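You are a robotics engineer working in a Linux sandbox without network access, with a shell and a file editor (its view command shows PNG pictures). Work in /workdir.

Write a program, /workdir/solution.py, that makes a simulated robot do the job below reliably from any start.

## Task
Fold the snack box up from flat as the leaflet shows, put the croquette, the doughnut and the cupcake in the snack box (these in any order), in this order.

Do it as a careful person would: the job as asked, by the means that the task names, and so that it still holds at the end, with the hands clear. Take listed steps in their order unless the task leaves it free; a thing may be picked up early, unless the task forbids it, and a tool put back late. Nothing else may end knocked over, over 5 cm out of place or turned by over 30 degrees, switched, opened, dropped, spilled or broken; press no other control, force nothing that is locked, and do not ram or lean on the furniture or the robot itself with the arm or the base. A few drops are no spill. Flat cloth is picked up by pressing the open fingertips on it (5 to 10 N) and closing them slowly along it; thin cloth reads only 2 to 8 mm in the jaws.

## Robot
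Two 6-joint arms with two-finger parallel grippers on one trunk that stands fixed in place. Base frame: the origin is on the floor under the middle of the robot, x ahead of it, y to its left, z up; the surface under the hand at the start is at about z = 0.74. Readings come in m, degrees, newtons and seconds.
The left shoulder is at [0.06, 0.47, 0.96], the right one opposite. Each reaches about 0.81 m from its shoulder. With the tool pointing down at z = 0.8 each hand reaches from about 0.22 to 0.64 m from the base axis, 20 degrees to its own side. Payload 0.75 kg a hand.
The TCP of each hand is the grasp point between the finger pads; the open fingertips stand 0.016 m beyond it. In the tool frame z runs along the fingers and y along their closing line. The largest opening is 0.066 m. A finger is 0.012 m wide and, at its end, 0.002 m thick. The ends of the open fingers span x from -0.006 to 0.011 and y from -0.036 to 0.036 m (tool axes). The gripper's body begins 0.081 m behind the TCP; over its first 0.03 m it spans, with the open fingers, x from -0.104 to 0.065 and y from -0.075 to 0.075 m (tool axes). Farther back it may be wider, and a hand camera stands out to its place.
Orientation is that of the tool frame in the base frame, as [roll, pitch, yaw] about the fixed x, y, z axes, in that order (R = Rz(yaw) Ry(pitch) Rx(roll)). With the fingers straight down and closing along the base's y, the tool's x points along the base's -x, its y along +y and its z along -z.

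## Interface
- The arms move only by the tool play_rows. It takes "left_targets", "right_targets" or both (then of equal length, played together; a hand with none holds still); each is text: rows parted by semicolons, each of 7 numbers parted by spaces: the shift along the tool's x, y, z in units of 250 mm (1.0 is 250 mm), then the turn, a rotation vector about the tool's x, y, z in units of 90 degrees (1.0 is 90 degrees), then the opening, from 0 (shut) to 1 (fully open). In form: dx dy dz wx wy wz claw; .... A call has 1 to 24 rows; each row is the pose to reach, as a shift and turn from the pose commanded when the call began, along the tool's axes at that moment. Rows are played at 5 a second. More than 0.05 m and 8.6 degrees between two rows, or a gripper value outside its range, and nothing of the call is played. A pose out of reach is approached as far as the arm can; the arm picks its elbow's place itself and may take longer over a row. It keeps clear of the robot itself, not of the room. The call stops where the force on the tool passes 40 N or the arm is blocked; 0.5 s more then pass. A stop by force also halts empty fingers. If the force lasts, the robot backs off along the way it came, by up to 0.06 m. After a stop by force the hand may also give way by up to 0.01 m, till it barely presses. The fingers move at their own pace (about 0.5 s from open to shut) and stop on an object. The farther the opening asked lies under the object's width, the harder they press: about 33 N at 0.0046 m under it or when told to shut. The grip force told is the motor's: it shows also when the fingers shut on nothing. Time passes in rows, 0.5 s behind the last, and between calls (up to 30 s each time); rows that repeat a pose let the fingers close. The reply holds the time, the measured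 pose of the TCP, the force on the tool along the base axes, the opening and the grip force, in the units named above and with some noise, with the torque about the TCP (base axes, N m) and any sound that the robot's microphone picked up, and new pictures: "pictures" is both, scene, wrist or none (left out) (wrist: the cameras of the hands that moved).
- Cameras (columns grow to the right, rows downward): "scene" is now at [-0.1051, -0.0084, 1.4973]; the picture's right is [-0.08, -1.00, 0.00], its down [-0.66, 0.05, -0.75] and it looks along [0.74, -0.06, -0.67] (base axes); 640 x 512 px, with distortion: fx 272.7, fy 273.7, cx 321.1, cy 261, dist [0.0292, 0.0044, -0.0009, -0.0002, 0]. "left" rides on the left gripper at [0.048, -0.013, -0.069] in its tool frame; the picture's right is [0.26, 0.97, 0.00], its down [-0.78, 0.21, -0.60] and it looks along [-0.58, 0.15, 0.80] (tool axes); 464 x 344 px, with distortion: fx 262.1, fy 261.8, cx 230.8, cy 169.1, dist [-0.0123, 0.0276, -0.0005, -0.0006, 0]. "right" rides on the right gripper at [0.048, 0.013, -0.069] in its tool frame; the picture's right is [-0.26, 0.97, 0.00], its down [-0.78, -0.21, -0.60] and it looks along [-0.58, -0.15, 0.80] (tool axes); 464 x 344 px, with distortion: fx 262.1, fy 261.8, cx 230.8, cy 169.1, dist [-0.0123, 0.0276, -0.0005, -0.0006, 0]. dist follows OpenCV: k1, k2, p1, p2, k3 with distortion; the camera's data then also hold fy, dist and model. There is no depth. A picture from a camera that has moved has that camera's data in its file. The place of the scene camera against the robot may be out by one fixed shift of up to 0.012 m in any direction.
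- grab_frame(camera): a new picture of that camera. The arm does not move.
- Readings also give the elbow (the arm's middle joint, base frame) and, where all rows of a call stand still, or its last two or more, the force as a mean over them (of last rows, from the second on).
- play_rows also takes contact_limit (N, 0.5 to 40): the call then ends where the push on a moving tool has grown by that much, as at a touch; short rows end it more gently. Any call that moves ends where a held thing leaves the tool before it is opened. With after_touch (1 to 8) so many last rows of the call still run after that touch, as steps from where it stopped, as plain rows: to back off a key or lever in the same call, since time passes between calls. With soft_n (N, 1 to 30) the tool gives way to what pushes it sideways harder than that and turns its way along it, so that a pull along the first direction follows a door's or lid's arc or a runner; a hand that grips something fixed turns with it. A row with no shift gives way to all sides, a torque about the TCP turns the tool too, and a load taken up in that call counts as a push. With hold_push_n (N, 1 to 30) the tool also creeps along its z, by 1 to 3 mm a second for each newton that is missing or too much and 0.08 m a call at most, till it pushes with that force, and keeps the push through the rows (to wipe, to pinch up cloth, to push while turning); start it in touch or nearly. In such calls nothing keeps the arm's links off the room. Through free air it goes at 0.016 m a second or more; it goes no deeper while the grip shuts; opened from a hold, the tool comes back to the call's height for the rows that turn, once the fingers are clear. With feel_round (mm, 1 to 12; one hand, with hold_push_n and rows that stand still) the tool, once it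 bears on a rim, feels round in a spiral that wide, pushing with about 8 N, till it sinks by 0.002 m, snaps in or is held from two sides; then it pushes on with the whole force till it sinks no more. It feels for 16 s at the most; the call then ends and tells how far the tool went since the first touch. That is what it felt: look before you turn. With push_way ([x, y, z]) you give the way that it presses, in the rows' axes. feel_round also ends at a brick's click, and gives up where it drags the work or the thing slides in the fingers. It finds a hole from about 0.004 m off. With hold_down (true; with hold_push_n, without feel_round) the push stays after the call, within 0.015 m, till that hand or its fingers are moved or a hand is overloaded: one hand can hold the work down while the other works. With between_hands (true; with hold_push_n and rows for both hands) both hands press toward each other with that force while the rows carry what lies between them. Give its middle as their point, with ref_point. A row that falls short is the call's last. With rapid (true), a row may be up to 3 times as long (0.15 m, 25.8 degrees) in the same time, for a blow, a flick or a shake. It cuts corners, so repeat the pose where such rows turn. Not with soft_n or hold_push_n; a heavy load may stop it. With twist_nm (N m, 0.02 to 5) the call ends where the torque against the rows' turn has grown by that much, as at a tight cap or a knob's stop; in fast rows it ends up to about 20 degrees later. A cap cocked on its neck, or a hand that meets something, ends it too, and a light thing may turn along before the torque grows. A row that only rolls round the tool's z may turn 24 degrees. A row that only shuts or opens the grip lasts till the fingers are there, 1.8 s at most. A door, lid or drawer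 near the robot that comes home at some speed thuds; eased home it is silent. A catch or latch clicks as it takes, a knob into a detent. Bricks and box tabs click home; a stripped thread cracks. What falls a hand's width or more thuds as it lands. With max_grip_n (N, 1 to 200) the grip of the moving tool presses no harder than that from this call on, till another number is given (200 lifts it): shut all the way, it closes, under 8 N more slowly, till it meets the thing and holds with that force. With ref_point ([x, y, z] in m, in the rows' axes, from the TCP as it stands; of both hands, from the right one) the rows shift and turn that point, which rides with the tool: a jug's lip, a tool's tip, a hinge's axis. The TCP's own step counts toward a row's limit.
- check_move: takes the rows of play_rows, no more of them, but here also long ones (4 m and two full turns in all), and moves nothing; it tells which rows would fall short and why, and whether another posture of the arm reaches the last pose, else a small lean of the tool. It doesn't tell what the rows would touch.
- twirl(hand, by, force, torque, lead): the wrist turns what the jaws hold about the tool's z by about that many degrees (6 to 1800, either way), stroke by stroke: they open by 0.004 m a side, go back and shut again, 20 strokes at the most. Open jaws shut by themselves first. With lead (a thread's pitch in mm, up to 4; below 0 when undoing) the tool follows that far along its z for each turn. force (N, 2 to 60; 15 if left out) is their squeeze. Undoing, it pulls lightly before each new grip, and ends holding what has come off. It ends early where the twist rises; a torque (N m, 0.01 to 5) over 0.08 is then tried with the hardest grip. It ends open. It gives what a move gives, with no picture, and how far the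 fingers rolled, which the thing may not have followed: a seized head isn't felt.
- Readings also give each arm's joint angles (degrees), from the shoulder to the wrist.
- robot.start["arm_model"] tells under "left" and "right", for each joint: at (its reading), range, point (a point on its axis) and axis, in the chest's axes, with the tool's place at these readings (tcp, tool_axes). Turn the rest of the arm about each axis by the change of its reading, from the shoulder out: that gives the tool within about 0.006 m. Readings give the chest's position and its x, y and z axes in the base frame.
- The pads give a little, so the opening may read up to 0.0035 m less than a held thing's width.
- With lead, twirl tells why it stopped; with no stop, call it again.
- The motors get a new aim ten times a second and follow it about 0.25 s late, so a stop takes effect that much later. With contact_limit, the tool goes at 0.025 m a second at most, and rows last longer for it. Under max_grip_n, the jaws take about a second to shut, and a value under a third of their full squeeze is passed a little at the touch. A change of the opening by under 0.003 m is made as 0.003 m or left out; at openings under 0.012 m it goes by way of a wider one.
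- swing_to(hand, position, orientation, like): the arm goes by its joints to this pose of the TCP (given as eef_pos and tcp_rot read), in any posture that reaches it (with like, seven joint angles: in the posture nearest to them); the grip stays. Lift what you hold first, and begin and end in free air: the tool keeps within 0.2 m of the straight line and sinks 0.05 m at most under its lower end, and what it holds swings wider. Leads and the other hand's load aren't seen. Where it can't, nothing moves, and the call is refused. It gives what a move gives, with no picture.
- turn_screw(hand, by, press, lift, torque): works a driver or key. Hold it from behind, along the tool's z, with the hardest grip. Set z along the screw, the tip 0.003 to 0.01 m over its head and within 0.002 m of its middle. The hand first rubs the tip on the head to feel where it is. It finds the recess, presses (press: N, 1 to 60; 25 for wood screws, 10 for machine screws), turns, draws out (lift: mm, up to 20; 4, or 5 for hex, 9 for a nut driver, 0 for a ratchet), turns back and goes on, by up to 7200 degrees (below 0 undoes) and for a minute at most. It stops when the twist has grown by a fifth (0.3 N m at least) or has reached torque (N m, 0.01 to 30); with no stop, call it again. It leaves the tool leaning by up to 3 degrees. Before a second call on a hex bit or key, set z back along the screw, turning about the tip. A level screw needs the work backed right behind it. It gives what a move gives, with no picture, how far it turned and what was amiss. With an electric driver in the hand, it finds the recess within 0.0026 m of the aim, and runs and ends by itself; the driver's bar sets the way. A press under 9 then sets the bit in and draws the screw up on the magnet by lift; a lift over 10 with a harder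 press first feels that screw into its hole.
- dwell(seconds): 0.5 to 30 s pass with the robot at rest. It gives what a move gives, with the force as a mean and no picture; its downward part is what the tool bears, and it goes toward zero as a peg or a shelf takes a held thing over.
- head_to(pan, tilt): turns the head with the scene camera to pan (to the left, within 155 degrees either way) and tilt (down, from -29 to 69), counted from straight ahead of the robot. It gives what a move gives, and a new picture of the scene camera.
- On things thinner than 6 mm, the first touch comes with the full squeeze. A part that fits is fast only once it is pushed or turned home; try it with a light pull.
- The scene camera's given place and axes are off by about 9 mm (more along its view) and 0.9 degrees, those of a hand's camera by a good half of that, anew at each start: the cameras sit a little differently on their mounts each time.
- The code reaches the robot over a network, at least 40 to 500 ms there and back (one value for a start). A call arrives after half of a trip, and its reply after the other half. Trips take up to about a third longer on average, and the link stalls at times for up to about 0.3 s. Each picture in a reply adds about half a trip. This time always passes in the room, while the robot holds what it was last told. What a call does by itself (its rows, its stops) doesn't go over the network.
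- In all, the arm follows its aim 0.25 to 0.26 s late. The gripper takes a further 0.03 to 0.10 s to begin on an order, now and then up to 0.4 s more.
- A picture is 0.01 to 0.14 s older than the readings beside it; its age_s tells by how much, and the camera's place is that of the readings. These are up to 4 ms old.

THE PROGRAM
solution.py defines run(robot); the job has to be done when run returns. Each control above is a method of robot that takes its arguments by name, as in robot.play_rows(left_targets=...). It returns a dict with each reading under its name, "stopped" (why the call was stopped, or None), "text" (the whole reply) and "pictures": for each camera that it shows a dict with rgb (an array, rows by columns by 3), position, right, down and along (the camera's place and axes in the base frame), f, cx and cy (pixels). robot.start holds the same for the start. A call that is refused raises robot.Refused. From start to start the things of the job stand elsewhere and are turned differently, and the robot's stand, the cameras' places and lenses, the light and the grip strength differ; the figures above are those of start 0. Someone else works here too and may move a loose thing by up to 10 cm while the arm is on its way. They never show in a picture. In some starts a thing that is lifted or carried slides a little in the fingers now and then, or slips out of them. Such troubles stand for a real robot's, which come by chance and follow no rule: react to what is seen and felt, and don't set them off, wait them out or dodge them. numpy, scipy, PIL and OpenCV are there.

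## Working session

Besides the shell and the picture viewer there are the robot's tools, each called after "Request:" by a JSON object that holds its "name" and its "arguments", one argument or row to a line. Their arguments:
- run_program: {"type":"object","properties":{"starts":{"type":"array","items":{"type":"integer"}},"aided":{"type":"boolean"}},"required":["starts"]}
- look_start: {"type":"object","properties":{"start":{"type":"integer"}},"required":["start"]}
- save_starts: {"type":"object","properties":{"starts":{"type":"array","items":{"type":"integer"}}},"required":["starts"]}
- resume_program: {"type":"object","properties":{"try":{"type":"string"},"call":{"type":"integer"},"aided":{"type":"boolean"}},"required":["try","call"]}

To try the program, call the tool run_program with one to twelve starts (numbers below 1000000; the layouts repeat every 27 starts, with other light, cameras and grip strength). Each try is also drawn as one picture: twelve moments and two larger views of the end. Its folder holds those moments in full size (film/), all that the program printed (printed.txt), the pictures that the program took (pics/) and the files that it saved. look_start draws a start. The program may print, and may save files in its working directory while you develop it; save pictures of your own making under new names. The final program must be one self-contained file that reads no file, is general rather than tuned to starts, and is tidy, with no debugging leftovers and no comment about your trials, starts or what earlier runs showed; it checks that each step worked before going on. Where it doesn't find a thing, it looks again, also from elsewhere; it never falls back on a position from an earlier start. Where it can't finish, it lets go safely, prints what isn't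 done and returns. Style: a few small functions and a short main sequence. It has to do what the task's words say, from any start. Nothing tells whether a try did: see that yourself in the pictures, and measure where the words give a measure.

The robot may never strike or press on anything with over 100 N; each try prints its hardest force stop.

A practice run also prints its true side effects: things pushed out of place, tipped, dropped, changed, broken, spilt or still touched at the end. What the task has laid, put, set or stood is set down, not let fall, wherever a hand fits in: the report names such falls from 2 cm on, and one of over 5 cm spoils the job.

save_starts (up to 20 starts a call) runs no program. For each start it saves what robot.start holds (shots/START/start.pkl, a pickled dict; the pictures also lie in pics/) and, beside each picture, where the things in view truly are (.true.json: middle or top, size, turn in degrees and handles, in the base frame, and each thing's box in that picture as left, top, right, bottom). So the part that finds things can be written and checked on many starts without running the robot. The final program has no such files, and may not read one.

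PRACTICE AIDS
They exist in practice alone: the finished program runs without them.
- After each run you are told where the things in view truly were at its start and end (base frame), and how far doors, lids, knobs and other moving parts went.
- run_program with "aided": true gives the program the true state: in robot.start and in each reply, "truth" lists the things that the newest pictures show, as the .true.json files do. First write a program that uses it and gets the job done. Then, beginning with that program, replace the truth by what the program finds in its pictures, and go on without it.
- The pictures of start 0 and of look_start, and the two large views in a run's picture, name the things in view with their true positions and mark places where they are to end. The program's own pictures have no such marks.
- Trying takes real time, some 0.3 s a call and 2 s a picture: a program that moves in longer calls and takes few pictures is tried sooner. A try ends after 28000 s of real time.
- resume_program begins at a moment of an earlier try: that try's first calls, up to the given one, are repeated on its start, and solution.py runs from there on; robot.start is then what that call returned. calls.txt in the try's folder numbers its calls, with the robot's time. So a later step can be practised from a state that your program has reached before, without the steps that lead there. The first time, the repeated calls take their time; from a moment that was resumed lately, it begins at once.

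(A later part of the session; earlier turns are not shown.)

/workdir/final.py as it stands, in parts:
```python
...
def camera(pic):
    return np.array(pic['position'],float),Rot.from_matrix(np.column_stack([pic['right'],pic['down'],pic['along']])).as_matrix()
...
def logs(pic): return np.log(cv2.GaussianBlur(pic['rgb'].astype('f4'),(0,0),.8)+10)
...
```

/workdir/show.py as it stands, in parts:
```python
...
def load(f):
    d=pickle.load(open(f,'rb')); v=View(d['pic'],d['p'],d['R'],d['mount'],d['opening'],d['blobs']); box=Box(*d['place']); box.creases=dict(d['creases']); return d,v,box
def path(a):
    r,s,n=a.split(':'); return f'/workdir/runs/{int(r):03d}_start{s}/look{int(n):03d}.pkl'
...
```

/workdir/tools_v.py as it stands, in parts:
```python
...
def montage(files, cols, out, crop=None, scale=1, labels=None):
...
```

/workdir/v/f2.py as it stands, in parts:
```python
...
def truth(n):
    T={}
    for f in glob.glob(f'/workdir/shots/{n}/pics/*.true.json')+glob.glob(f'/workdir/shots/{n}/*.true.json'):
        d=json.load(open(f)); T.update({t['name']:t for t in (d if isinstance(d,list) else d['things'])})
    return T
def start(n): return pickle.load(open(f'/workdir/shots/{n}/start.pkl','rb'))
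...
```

```bash
cd /workdir && cat solution.py harness.py build.py q.sh p.sh show.py
```

```text
import sys; sys.path.insert(0,'/workdir')
import harness as H, final as S, numpy as np
from final import *
def init(W):
    r=W['robot']; W['L'],W['R']=Hand(r,'left'),Hand(r,'right')
    W['box']=box=find_blank(r); r.box=box; W['x']=max(box.place[0]-.04,.40); W['R'].move(([.33,-.3,1.],down(X),1))
    look(W['L'],box,down(-box.left),box.left*.03,distance=.3); W['spot']=np.array([max(box.place[0]-.02,.40),.29+.06*min(box.far[1],0)]); drag(W['L'],box,W['spot'])
def near(W): raise_wall(W['L'],W['box'],-1,W['spot'])
def near2(W): carry(W['L'],W['box'],[W['x'],.31]); overfold(W['L'],W['box'],-1,145)
def far(W): raise_wall(W['L'],W['box'],1,[W['x'],.31]); overfold(W['L'],W['box'],1,127)
def hold1(W): hold(W['L'],W['box']); carry(W['L'],W['box'],[.39,.165]); steady(W['L'],W['box'],88)
def ears1(W): fold_ears(W['R'],W['box'],W['L'])
def raise1(W): raise_end(W['R'],W['box'],W['L'])
def slide(W): carry(W['L'],W['box'],[.385,.09]); steady(W['L'],W['box']); look_at_end(W['R'],W['box'],W['L'],[('outer',-1)])
def roll1(W): lock_end(W['R'],W['box'],W['L'])
def hold2(W):
    L,R,box=W['L'],W['R'],W['box']; carry(L,box,[.39,.075]); let_go(L); L.move(([.33,.36,.95],down(X,(-Y,33)),1)); hold(R,box); steady(R,box)
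def ears2(W): fold_ears(W['L'],W['box'],W['R'])
def raise2(W): raise_end(W['L'],W['box'],W['R'])
def slide2(W): carry(W['R'],W['box'],[.39,.075]); steady(W['R'],W['box']); look_at_end(W['L'],W['box'],W['R'],[('outer',1)])
def roll2(W): lock_end(W['L'],W['box'],W['R'])
STEPS=[(f.__name__,f) for f in (init,near,near2,far,hold1,ears1,raise1,slide,roll1,hold2,ears2,raise2,slide2,roll2)]
def run(robot): H.start(robot,STEPS,watched=('pinch_wall','roll_flap','seat_tabs'))
import sys,os,glob,pickle,inspect,re,time,traceback
sys.path.insert(0,'/workdir')
import numpy as np, final as S
np.set_printoptions(precision=1,suppress=True,linewidth=200)
def truth_creases(truth,far):
    T={t['name']:t for t in truth}; b=T.get('snack box')
    if not b: return None,{}
    ax=S.turn(S.UP,b['yaw'])@S.Y; g=1 if ax@far>0 else -1; a={}
    for n,t in T.items():
        if 'now' not in t: continue
        w=n.split()[2:]; s=g if 'back' in w else -g; k=g if 'left' in w else -g
        a[('ear',s,k) if 'ear' in w else ('outer',k) if 'outer' in w else ('inner',k) if 'inner' in w else ('strip',k) if 'top' in w else ('wall',s)]=t['now']
    return b,a
def short(key): return {'wall':'','ear':'e','outer':'o','strip':'s','inner':'i'}[key[0]]+(('F' if key[1]>0 else 'N') if key[0] in('wall','ear') else '')+('' if key[0]=='wall' else 'l' if key[-1]>0 else 'r')
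def cre(a,least=1.5): return ' '.join(f'{short(k)}{a[k]:.0f}' for k in S.FLAT if k in a and abs(a[k])>least)
class Proxy:
    def __init__(s,robot):
        s.r=robot; s.start=robot.start; s.Refused=robot.Refused; s.n=0; s.log=open('log.txt','w'); s.out=open('out.txt','w'); s.last=robot.start; s.truth=robot.start.get('truth',[]); s.box=None; s.fn=''; s.nl=0
    def p(s,*a): print(*a,file=s.out,flush=True); print('>>',*a,file=s.log,flush=True)
    def state(s):
        b,a=truth_creases(s.truth,s.box.far if s.box else S.X)
        return '' if not b else f"[{b['centre'][0]*1e3:.0f} {b['centre'][1]*1e3:.0f} y{b['yaw']%180-90:.0f}"+(f" t{b['tilt']}" if b['tilt'] else '')+f"] {cre(a)}"
    def __getattr__(s,name):
        def f(**k):
            r=getattr(s.r,name)(**k); s.n+=1; s.last={**s.last,**r}; s.truth=r.get('truth',s.truth)
            st=[f'{x.function}:{x.lineno}' if i==0 else x.function for i,x in enumerate(x for x in inspect.stack(0) if x.filename.endswith('final.py') and x.function not in('move','shift','wait'))]
            line=f"#{s.n} {s.last['time']:.0f}s {'<'.join(st[:2])}"
            for h in ('left','right'):
                if h+'_targets' in k or name=='dwell' or k.get('hand')==h:
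                    p=np.array(r[h+'_eef_pos'])-[0,0,.74]; line+=f" {h[0]}{(p*1e3).round().astype(int)} F{np.array(r[h+'_force']).round().astype(int)} o{r[h+'_opening']*1e3:.0f} g{r[h+'_grip_force']:.0f}"
            why=r['stopped'] or ''; why='touch' if 'as much as was asked' in why else why[:70]
            extra=[l[:110] for l in r['text'].split('\n') if not l.startswith(('time','left_','right_','chest','head','left joints','right joints','stopped in','stops so far','truth')) and l.strip() and name=='play_rows']
            line=re.sub(' +',' ',f"{line} {s.state()} {why} {' '.join(extra)}")
            print(line,file=s.log,flush=True)
            if extra or (why and why!='touch'): print(' !',line,file=s.out,flush=True)
            return r
        return f
def start(robot,steps,use_truth=(),begin=None,until=None,watched=()):
    """steps: list of (name, function(W)); W is a dict of the program's state"""
    P=Proxy(robot); W={}; names=[n for n,_ in steps]; first=0
    if robot.start['time']>0:
        for f in sorted(glob.glob('/workdir/runs/*/ck_*.pkl'))[::-1]:
            c=pickle.load(open(f,'rb'))
            if abs(c['time']-robot.start['time'])<.05 and np.allclose(c['pos'],robot.start['left_eef_pos'],atol=.002): break
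        else: raise SystemExit('no checkpoint')
        W=c['W']; P.n=c['n']; first=names.index(begin) if begin else names.index(c['after'])+1; P.box=W.get('box')
        for v in W.values():
            if isinstance(v,S.Hand): v.robot=P
    W['robot']=P; fit=S.fit_box; best=S.best_fit
    def spy(view,box,free,*a,**k):
        r=fit(view,box,free,*a,**k)
        if view.opening is None:
            b,true=truth_creases(P.truth,box.far); P.p(f"      scene y{r[0][2]-(b['yaw']%180-90) if b else 99:.1f} q{r[2]:.2f}") if r[2]<.45 or (b and abs(r[0][2]-(b['yaw']%180-90))>2) else 0
            pickle.dump(dict(pic=view.pic,p=view.p,R=view.R,mount=view.mount,opening=None,blobs=view.blobs,place=box.place.copy(),creases=dict(box.creases),free=free,true=true,b=b,args=(a,k)),open(f'scene{P.n:03d}.pkl','wb'))
        return r
    def spy2(view,box,free,*a):
        b,true=truth_creases(P.truth,box.far)
        pickle.dump(dict(pic=view.pic,p=view.p,R=view.R,mount=view.mount,opening=view.opening,blobs=view.blobs,place=box.place.copy(),creases=dict(box.creases),free=free,true=true,b=b,unsure=a[0],args=(a[1:],{})),open(f'look{P.n:03d}.pkl','wb'))
        box.creases.update({k:v for k,v in true.items() if k[0] in use_truth})
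        r=best(view,box,[f for f in free if f[0] not in use_truth],*a); x=r[0]
        d='' if not b else f"d{((x[:2]-b['centre'][:2])*1e3).round().astype(int)} y{x[2]-(b['yaw']%180-90):.0f}"
        (P.p if r[-1]<.8 or any(abs(r[1][f]-true.get(f,0))>8 for f in free) else lambda t: print('>>',t,file=P.log))(re.sub(' +',' ',f" look#{P.n} {d} dz{x[3]*1e3:.0f} w{x[4:6]} q{r[-1]:.2f} "+' '.join(f"{short(f)}{r[1][f]:.0f}/{true.get(f,np.nan):.0f}" for f in free if f[0] not in use_truth)))
        return r
    S.fit_box=spy; S.best_fit=spy2; S.say=P.p
    def watch(name):
        f=getattr(S,name)
        def g(*a,**k):
            r=f(*a,**k); P.p(f"  {name} #{P.n} {'' if r is None else round(float(r),4)} o{a[0].gap*1e3:.0f} {P.state()}"); return r
        setattr(S,name,g)
    for n in watched: watch(n)
    for name,f in steps[first:]:
        try: f(W)
        except S.Failed as e: P.p('FAILED',name,e,P.state()); break
        except Exception: P.p('CRASH',name,traceback.format_exc()[-600:]); break
        P.box=W.get('box'); P.p(f"== {name} #{P.n} {P.last['time']:.0f}s {P.state()}")
        hands=[v for v in W.values() if isinstance(v,S.Hand)]; replies=[h.reply for h in hands]
        for h in hands: h.robot=None; h.reply={k:v for k,v in h.reply.items() if k!='pictures'}
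        pickle.dump(dict(W={k:v for k,v in W.items() if k!='robot'},n=P.n,time=P.last['time'],pos=P.last['left_eef_pos'],after=name),open(f'ck_{P.n:03d}.pkl','wb'))
        for h,r in zip(hands,replies): h.robot=P; h.reply=r
        if name==until: break
import glob
open('/workdir/final.py','w').write('import re\n'+''.join(open(f).read() for f in sorted(glob.glob('/workdir/parts/*.py'))))
# q.sh RUN : compact out.txt
./o.sh $1 | grep -v "scene y\|== init\|== near \|== near2\|held thing left the tool; the comma$" | sed 's/or[89][0-9] sr\([78][0-9]\) ir[0-9]* /Rlock\1 /; s/e[NF][lr]-[0-9] //g; s/e[NF][lr]\(89\|90\)//g; s/stopped in row [0-9]* (\(right\|left\) hand)//; s/the held thing left the tool.*heard/heard/; s/, approached as far.*//' | grep -v "held thing left" | tr -s ' ' | cut -c1-${2:-140}
# p.sh RUN START FROM TO : compact log lines
awk -v a=$3 -v b=$4 '/^#/{n=substr($1,2)+0} n>=a&&n<=b' /workdir/runs/$(printf %03d $1)_start$2/log.txt | sed 's/<raise_wall//; s/eN[lr]-[0-9]*//g; /dwell/s/r\[ 3[0-9 -]*\] F[^]]*] o66 g0//' | cut -c1-${5:-170}
import sys,pickle,glob; sys.path.insert(0,'/workdir')
from final import *
import final as S, harness as H
from tools_v import montage
def load(f):
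    d=pickle.load(open(f,'rb')); v=View(d['pic'],d['p'],d['R'],d['mount'],d['opening'],d['blobs']); box=Box(*d['place']); box.creases=dict(d['creases']); return d,v,box
def path(a):
    r,s,n=a.split(':'); return f'/workdir/runs/{int(r):03d}_start{s}/look{int(n):03d}.pkl'
if __name__=='__main__':
    ims=[]; T='T' in sys.argv
    for a in [a for a in sys.argv[1:] if ':' in a]:
        d,v,box=load(path(a))
        if T: box.creases.update(d['true'])
        x,c,q=fit_box(v,box,[] if T else d['free'],*d['args'][0]); ims.append(v.drawn(x,c)); b=d['b']
        print(a,(x[:2]-b['centre'][:2])*1e3 if b else '',round(x[2]-(b['yaw']%180-90),1) if b else '',round(x[3]*1e3,1),x[4:6],'q%.2f'%q,H.cre(c),'|',H.cre(d['true']))
    montage(ims,min(3,len(ims)),'/workdir/v/a.png')
```

```bash
cd /workdir; cat v/f2.py; cat tools_v.py; ls shots/0 shots/0/pics; python3 -c "
import json
for t in json.load(open('shots/0/pics/000_scene.true.json')) if isinstance(json.load(open('shots/0/pics/000_scene.true.json')),list) else [json.load(open('shots/0/pics/000_scene.true.json'))]: print(str(t)[:600])
"
```

```text
import sys,pickle,json,glob; sys.path.insert(0,'/workdir')
from final import *
from tools_v import montage
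def truth(n):
    T={}
    for f in glob.glob(f'/workdir/shots/{n}/pics/*.true.json')+glob.glob(f'/workdir/shots/{n}/*.true.json'):
        d=json.load(open(f)); T.update({t['name']:t for t in (d if isinstance(d,list) else d['things'])})
    return T
def start(n): return pickle.load(open(f'/workdir/shots/{n}/start.pkl','rb'))
if __name__=='__main__':
    ims=[]
    for n in range(27):
        pic=start(n)['pictures']['scene']; eye,C=camera(pic); T=truth(n); u,v=pixels(pic,(np.array(T['doughnut']['centre'])-eye)@C).astype(int)
        ims.append(cv2.resize(pic['rgb'][v-42:v+42,u-55:u+55,::-1],None,fx=1.5,fy=1.5,interpolation=cv2.INTER_CUBIC))
    cv2.imwrite('/workdir/v/a.png',np.vstack([np.hstack(ims[i:i+7] if i<21 else ims[21:]+[ims[0]*0]) for i in range(0,27,7)])); print(T['doughnut'],T['cupcake'],T['croquette'])
import cv2, numpy as np, sys
def montage(files, cols, out, crop=None, scale=1, labels=None):
    ims=[]
    for i,f in enumerate(files):
        im=cv2.imread(f) if isinstance(f,str) else f
        if crop: im=im[crop[1]:crop[3],crop[0]:crop[2]]
        im=cv2.resize(im,None,fx=scale,fy=scale,interpolation=cv2.INTER_CUBIC if scale>=1 else cv2.INTER_AREA)
        if labels: cv2.putText(im,str(labels[i]),(3,14),0,0.5,(0,255,255),1)
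        ims.append(im)
    h=max(i.shape[0] for i in ims); w=max(i.shape[1] for i in ims)
    rows=(len(ims)+cols-1)//cols
    M=np.zeros((rows*h,cols*w,3),np.uint8)
    for i,im in enumerate(ims):
        M[(i//cols)*h:(i//cols)*h+im.shape[0],(i%cols)*w:(i%cols)*w+im.shape[1]]=im
    cv2.imwrite(out,M)
def project(pic,P):
    P=np.asarray(P,float)-np.array(pic['position']); z=P@np.array(pic['along'])
    x=P@np.array(pic['right'])/z; y=P@np.array(pic['down'])/z
    k1,k2,p1,p2,k3=pic['dist']; r=x*x+y*y; s=1+r*(k1+r*(k2+r*k3))
    u=pic['f']*(x*s+2*p1*x*y+p2*(r+2*x*x))+pic['cx']; v=pic['fy']*(y*s+p1*(r+2*y*y)+2*p2*x*y)+pic['cy']
    return np.where(z>0,u,-1e3),np.where(z>0,v,-1e3)
def topview(pic,x0=.05,x1=.9,y0=-.6,y1=.6,res=.003,z=.741):
    X,Y=np.meshgrid(np.arange(x1,x0,-res),np.arange(y1,y0,-res),indexing='ij')
    u,v=project(pic,np.dstack([X,Y,np.full_like(X,z)]))
    return cv2.remap(np.ascontiguousarray(pic['rgb'][...,::-1]),u.astype('f4'),v.astype('f4'),cv2.INTER_LINEAR)
shots/0:
pics
start.pkl

shots/0/pics:
000_left.json
000_left.png
000_left.true.json
000_right.json
000_right.png
000_right.true.json
000_scene.json
000_scene.png
000_scene.true.json
{'time_s': 0.0, 'things': [{'name': 'snack box', 'centre': [0.482, 0.097, 0.741], 'size': [0.196, 0.133, 0.003], 'yaw': -136.0, 'tilt': 0, 'foot_top_z': [0.74, 0.743], 'box': [248, 286, 316, 341]}, {'name': 'croquette', 'centre': [0.579, -0.261, 0.759], 'size': [0.078, 0.036, 0.03], 'yaw': -73.0, 'tilt': 0, 'foot_top_z': [0.744, 0.774], 'box': [367, 273, 389, 287]}, {'name': 'snack box inside', 'top': [0.485, 0.094, 0.743], 'size': [0.152, 0.106], 'yaw': -136.0}, {'name': 'doughnut', 'centre': [0.498, -0.286, 0.756], 'size': [0.057, 0.054, 0.024], 'yaw': -73.0, 'tilt': 0, 'foot_top_z': [0.744,
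```

View /workdir/start0/pics/000_scene.png

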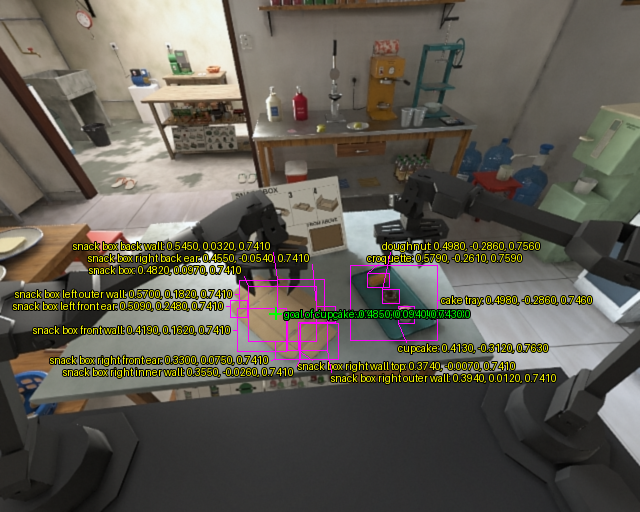

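```bash
cd /workdir && cat > v/f3.py <<'E'
import sys; sys.path.insert(0,'/workdir/v')
from f2 import *
for n in range(27):
    T=truth(n); s=f"{n:2d} box{np.round(T['snack box']['centre'][:2],2)} tray y{T['cake tray']['yaw']:.0f} "
    for k in ('croquette','doughnut','cupcake'):
        if k in T: c=np.array(T[k]['centre']); s+=f"{k[:3]} {c[0]:.2f} {c[1]:.2f} y{T[k]['yaw']:.0f} r{np.hypot(c[0]-.06,c[1]+.47):.2f} | "
    print(s)
print({k:(v['size'],v.get('foot_top_z')) for k,v in T.items() if k in('croquette','doughnut','cupcake','cake tray')})
print({tuple(truth(n)[k]['size']) for n in range(27) for k in ('croquette','doughnut','cupcake','cake tray') if k in truth(n)})
E
python3 v/f3.py; ls runs | tail -8; ls runs/069_start21 runs/069_start21/film | head -60
```

```text
 0 box[0.48 0.1 ] tray y-73 cro 0.58 -0.26 y-73 r0.56 | dou 0.50 -0.29 y-73 r0.48 | cup 0.41 -0.31 y-73 r0.39 | 
 1 box[0.39 0.16] tray y-86 cro 0.47 -0.16 y-86 r0.52 | dou 0.39 -0.17 y-86 r0.45 | cup 0.30 -0.17 y-86 r0.38 | 
064_start2
064_start21
064_start7
065_start12
066_start7
067_start21
068_start21
069_start21
runs/069_start21:
calls.txt
ck_272.pkl
ck_310.pkl
ck_330.pkl
ck_359.pkl
ck_384.pkl
ck_394.pkl
ck_417.pkl
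film
film.png
log.txt
look272.pkl
look310.pkl
look320.pkl
look332.pkl
look359.pkl
look384.pkl
look394.pkl
look417.pkl
out.txt
pics
printed.txt
scene272.pkl
scene310.pkl
scene320.pkl
scene332.pkl
scene359.pkl
scene384.pkl
scene394.pkl
scene417.pkl
solution.py

runs/069_start21/film:
00_320s.png
01_357s.png
02_377s.png
03_416s.png
04_450s.png
05_484s.png
06_500s.png
07_546s.png
08_601s.png
09_622s.png
10_655s.png
11_655s.pngTraceback (most recent call last):
  File "/workdir/v/f3.py", line 4, in <module>
    T=truth(n); s=f"{n:2d} box{np.round(T['snack box']['centre'][:2],2)} tray y{T['cake tray']['yaw']:.0f} "
                                                                                ~^^^^^^^^^^^^^
KeyError: 'cake tray'
```

```bash
cd /workdir && sed -i "s/ tray y{T\['cake tray'\]\['yaw'\]:.0f} / /" v/f3.py && python3 v/f3.py
```

```text
 0 box[0.48 0.1 ] cro 0.58 -0.26 y-73 r0.56 | dou 0.50 -0.29 y-73 r0.48 | cup 0.41 -0.31 y-73 r0.39 | 
 1 box[0.39 0.16] cro 0.47 -0.16 y-86 r0.52 | dou 0.39 -0.17 y-86 r0.45 | cup 0.30 -0.17 y-86 r0.38 | 
 2 box[0.42 0.1 ] cro 0.44 -0.24 y42 r0.44 | dou 0.49 -0.30 y42 r0.46 | cup 0.55 -0.37 y42 r0.50 | 
 3 box[0.36 0.1 ] cro 0.46 -0.36 y-43 r0.41 | dou 0.40 -0.42 y-43 r0.34 | cup 0.34 -0.48 y-43 r0.28 | 
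 4 box[0.44 0.04] cro 0.50 -0.39 y-82 r0.45 | dou 0.42 -0.40 y-82 r0.37 | cup 0.33 -0.41 y-82 r0.28 | 
 5 box[0.48 0.2 ] cro 0.55 -0.13 y-33 r0.59 | dou 0.50 -0.20 y-33 r0.51 | cup 0.45 -0.28 y-33 r0.44 | 
 6 box[0.39 0.1 ] cro 0.49 -0.30 y-103 r0.46 | dou 0.41 -0.28 y-103 r0.39 | cup 0.32 -0.27 y-103 r0.33 | 
 7 box[0.33 0.1 ] cro 0.38 -0.24 y59 r0.39 | dou 0.45 -0.28 y59 r0.43 | cup 0.52 -0.33 y59 r0.48 | 
 8 box[0.38 0.18] cro 0.31 -0.27 y96 r0.32 | dou 0.40 -0.27 y96 r0.39 | cup 0.48 -0.26 y96 r0.47 | 
 9 box[0.41 0.25] cro 0.60 -0.23 y-74 r0.59 | dou 0.51 -0.26 y-74 r0.50 | cup 0.43 -0.28 y-74 r0.42 | 
10 box[0.44 0.25] cro 0.48 -0.11 y-66 r0.55 | dou 0.40 -0.14 y-66 r0.47 | cup 0.32 -0.18 y-66 r0.39 | 
11 box[0.38 0.15] cro 0.54 -0.24 y-63 r0.53 | dou 0.46 -0.28 y-63 r0.45 | cup 0.39 -0.32 y-63 r0.36 | 
12 box[0.39 0.22] cro 0.47 -0.15 y43 r0.52 | dou 0.53 -0.21 y43 r0.54 | cup 0.59 -0.27 y43 r0.57 | 
13 box[0.37 0.14] cro 0.38 -0.23 y-24 r0.40 | dou 0.35 -0.30 y-24 r0.33 | cup 0.31 -0.39 y-24 r0.27 | 
14 box[0.41 0.  ] cro 0.53 -0.31 y-81 r0.49 | dou 0.44 -0.33 y-81 r0.41 | cup 0.36 -0.34 y-81 r0.32 | 
15 box[0.34 0.16] cro 0.39 -0.21 y69 r0.42 | dou 0.47 -0.24 y69 r0.47 | cup 0.55 -0.27 y69 r0.53 | 
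16 box[0.37 0.2 ] cro 0.38 -0.23 y78 r0.40 | dou 0.46 -0.25 y78 r0.46 | cup 0.55 -0.27 y78 r0.53 | 
17 box[0.48 0.12] cro 0.37 -0.20 y84 r0.41 | dou 0.45 -0.21 y84 r0.47 | cup 0.54 -0.22 y84 r0.54 | 
18 box[0.42 0.17] cro 0.50 -0.31 y173 r0.46 | dou 0.51 -0.23 y173 r0.51 | cup 0.52 -0.14 y173 r0.56 | 
19 box[0.49 0.2 ] cro 0.46 -0.19 y33 r0.49 | dou 0.50 -0.26 y33 r0.49 | cup 0.55 -0.33 y33 r0.51 | 
20 box[0.47 0.19] cro 0.55 -0.37 y-170 r0.50 | dou 0.53 -0.29 y-170 r0.51 | cup 0.52 -0.20 y-170 r0.53 | 
21 box[0.32 0.12] cro 0.30 -0.38 y146 r0.26 | dou 0.35 -0.30 y146 r0.33 | cup 0.40 -0.23 y146 r0.41 | 
22 box[0.45 0.18] cro 0.43 -0.38 y144 r0.38 | dou 0.48 -0.31 y144 r0.45 | cup 0.53 -0.24 y144 r0.52 | 
23 box[0.42 0.09] cro 0.52 -0.26 y100 r0.51 | dou 0.60 -0.24 y100 r0.59 | cup 0.69 -0.23 y100 r0.67 | 
24 box[0.35 0.18] cro 0.39 -0.20 y-20 r0.43 | dou 0.36 -0.28 y-20 r0.36 | cup 0.33 -0.36 y-20 r0.29 | 
25 box[0.38 0.04] cro 0.38 -0.45 y-164 r0.32 | dou 0.36 -0.36 y-164 r0.32 | cup 0.33 -0.28 y-164 r0.33 | 
26 box[0.44 0.15] cro 0.40 -0.34 y81 r0.37 | dou 0.49 -0.35 y81 r0.44 | cup 0.57 -0.36 y81 r0.52 | 
{'croquette': ([0.078, 0.036, 0.03], [0.744, 0.774]), 'doughnut': ([0.057, 0.054, 0.024], [0.744, 0.768]), 'cupcake': ([0.048, 0.048, 0.039], [0.744, 0.783])}
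{(0.048, 0.048, 0.039), (0.18, 0.3, 0.013), (0.078, 0.036, 0.03), (0.057, 0.054, 0.024)}
```

View /workdir/runs/069_start21/film/11_655s.png

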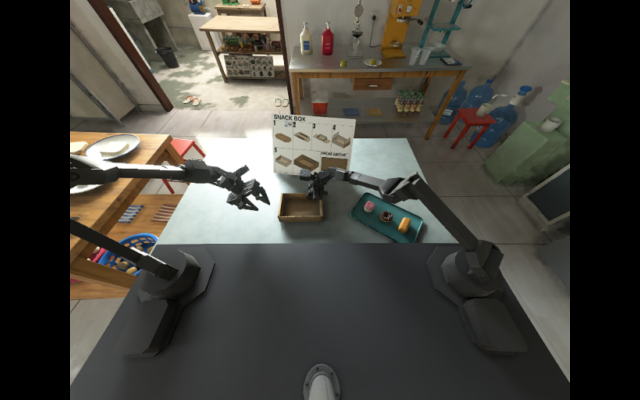

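```bash
cd /workdir && python3 -c "
from tools_v import montage
montage([f'shots/{n}/pics/000_right.png' for n in (0,5,9,13,16,20)],3,'v/a.png')"
```

```text
(no output)
```

View /workdir/v/a.png

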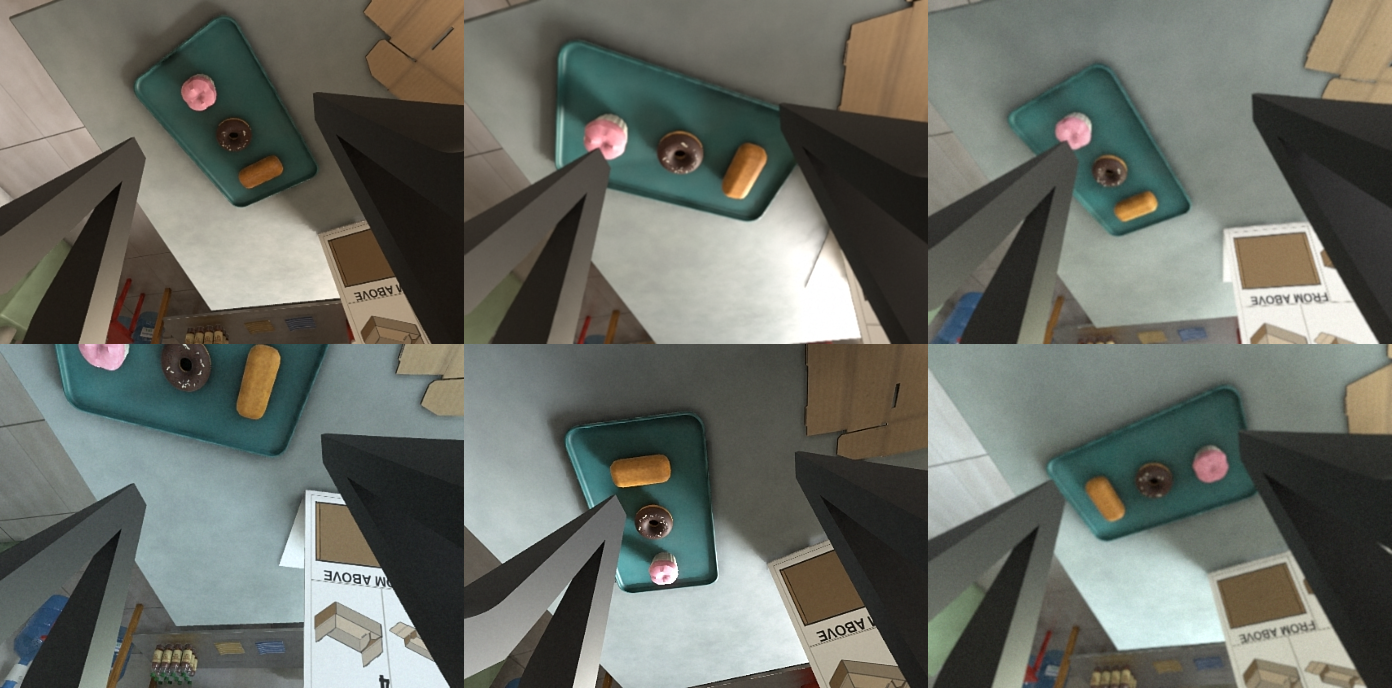

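```bash
cd /workdir && cat > v/f4.py <<'E'
import sys; sys.path.insert(0,'/workdir/v')
from f2 import *
np.set_printoptions(precision=2,suppress=True,linewidth=200)
for cam in ('scene','right'):
    out={}
    for n in range(27):
        pic=start(n)['pictures'][cam]; f=json.load(open(f'/workdir/shots/{n}/pics/000_{cam}.true.json'))['things']; T={t['name']:t for t in f}; l=logs(pic)
        F=np.dstack([l[...,0]-l[...,1],l[...,1]-l[...,2],l.mean(2)]); eye,C=camera(pic)
        for k in ('croquette','doughnut','cupcake','snack box'):
            if k not in T: continue
            u0,v0,u1,v1=T[k]['box']; 
            if min(u0,v0)<3 or u1>F.shape[1]-3 or v1>F.shape[0]-3: continue
            P=F[v0:v1,u0:u1].reshape(-1,3); 
            if k=='doughnut':
                out.setdefault('tray',[]).append(np.median(P[P[:,0]<np.percentile(P[:,0],20)],0))
            Q=P[P[:,0]>np.percentile(P[:,0],60)]
            if len(Q): out.setdefault(k,[]).append(np.median(Q,0))
        out.setdefault('all',[]).append(np.median(F.reshape(-1,3),0))
    for k,v in out.items(): v=np.array(v); print(cam,k,len(v),np.percentile(v,[3,20,50,80,97],axis=0).T.tolist().__repr__()[:0],*np.percentile(v,[3,20,50,80,97],axis=0).T)
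E
python3 v/f4.py
```

```text
scene croquette 27  [0.29 0.3  0.33 0.36 0.4 ] [0.54 0.56 0.61 0.65 0.72] [4.23 4.41 4.57 4.72 4.95]
scene tray 27  [-0.31 -0.3  -0.24 -0.2  -0.17] [0.01 0.02 0.05 0.09 0.14] [3.69 4.07 4.31 4.52 4.63]
scene doughnut 27  [0.16 0.18 0.21 0.24 0.28] [0.11 0.13 0.16 0.19 0.25] [3.61 3.84 3.99 4.14 4.25]
scene cupcake 27  [0.12 0.28 0.33 0.37 0.39] [-0.13 -0.1  -0.07 -0.04  0.02] [4.48 4.91 5.11 5.21 5.25]
scene snack box 27  [0.09 0.11 0.14 0.18 0.2 ] [0.19 0.22 0.25 0.3  0.34] [4.51 4.7  4.84 5.04 5.17]
scene all 27  [-0.05 -0.03  0.    0.02  0.06] [-0.02  0.01  0.03  0.07  0.11] [4.2  4.34 4.44 4.57 4.72]Traceback (most recent call last):
  File "/workdir/v/f4.py", line 11, in <module>
    u0,v0,u1,v1=T[k]['box'];
                ~~~~^^^^^^^
KeyError: 'box'
```

```bash
cd /workdir && sed -i "s/if k not in T: continue/if k not in T or 'box' not in T[k]: continue/" v/f4.py && python3 v/f4.py | tail -6; sed -n 1,60p fake2.py | cut -c1-220
```

```text
scene all 27  [-0.05 -0.03  0.    0.02  0.06] [-0.02  0.01  0.03  0.07  0.11] [4.2  4.34 4.44 4.57 4.72]
right croquette 23  [0.29 0.32 0.34 0.36 0.43] [0.55 0.59 0.65 0.68 0.74] [4.34 4.44 4.74 4.84 4.95]
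right tray 22  [-0.39 -0.36 -0.32 -0.28 -0.21] [-0.01  0.02  0.06  0.09  0.14] [3.8  4.1  4.33 4.46 4.53]
right doughnut 22  [0.19 0.23 0.24 0.26 0.33] [0.08 0.12 0.16 0.2  0.23] [3.69 3.87 3.94 4.14 4.22]
right cupcake 19  [0.22 0.31 0.35 0.39 0.46] [-0.13 -0.11 -0.07 -0.04 -0.01] [4.95 5.01 5.13 5.2  5.29]
right all 27  [-0.1  -0.07 -0.03 -0.    0.04] [-0.03  0.01  0.05  0.08  0.13] [4.5  4.61 4.69 4.8  4.97]
"""kinematic dry run of solution.py with the box following the program's own belief"""
import sys,os,re
sys.path.insert(0,'/workdir')
src=open('/workdir/fake.py').read().split("os.makedirs")[0]; exec(src)
import final as S, harness as H
def fit(view,box,free,*a,**k): return np.r_[box.place,0,0,0,0],box.creases,1.
S.fit_box=fit; S.View.shows_folded=lambda *a: True; S.Hand.clicks=property(lambda s: s.__dict__.__setitem__("k",s.__dict__.get("k",0)+1) or s.k,lambda s,v: None)
S.find_blank=lambda r: (lambda t: S.Box(*t['centre'][:2],t['yaw']%180-90))([t for t in r.start['truth'] if t['name']=='snack box'][0])
H.truth_creases=lambda *a:(None,{})
S.Hand.gap=property(lambda s: max(float(s.read('opening')),.002 ))
os.makedirs('/tmp/fake',exist_ok=True); os.chdir('/tmp/fake')
f=Fake(int(sys.argv[1])); runpy.run_path('/workdir/solution.py')['run'](f)
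print(''.join(l[:150] for l in open('out.txt') if 'look#' not in l and 'stopped in row 1 row' not in l))
```

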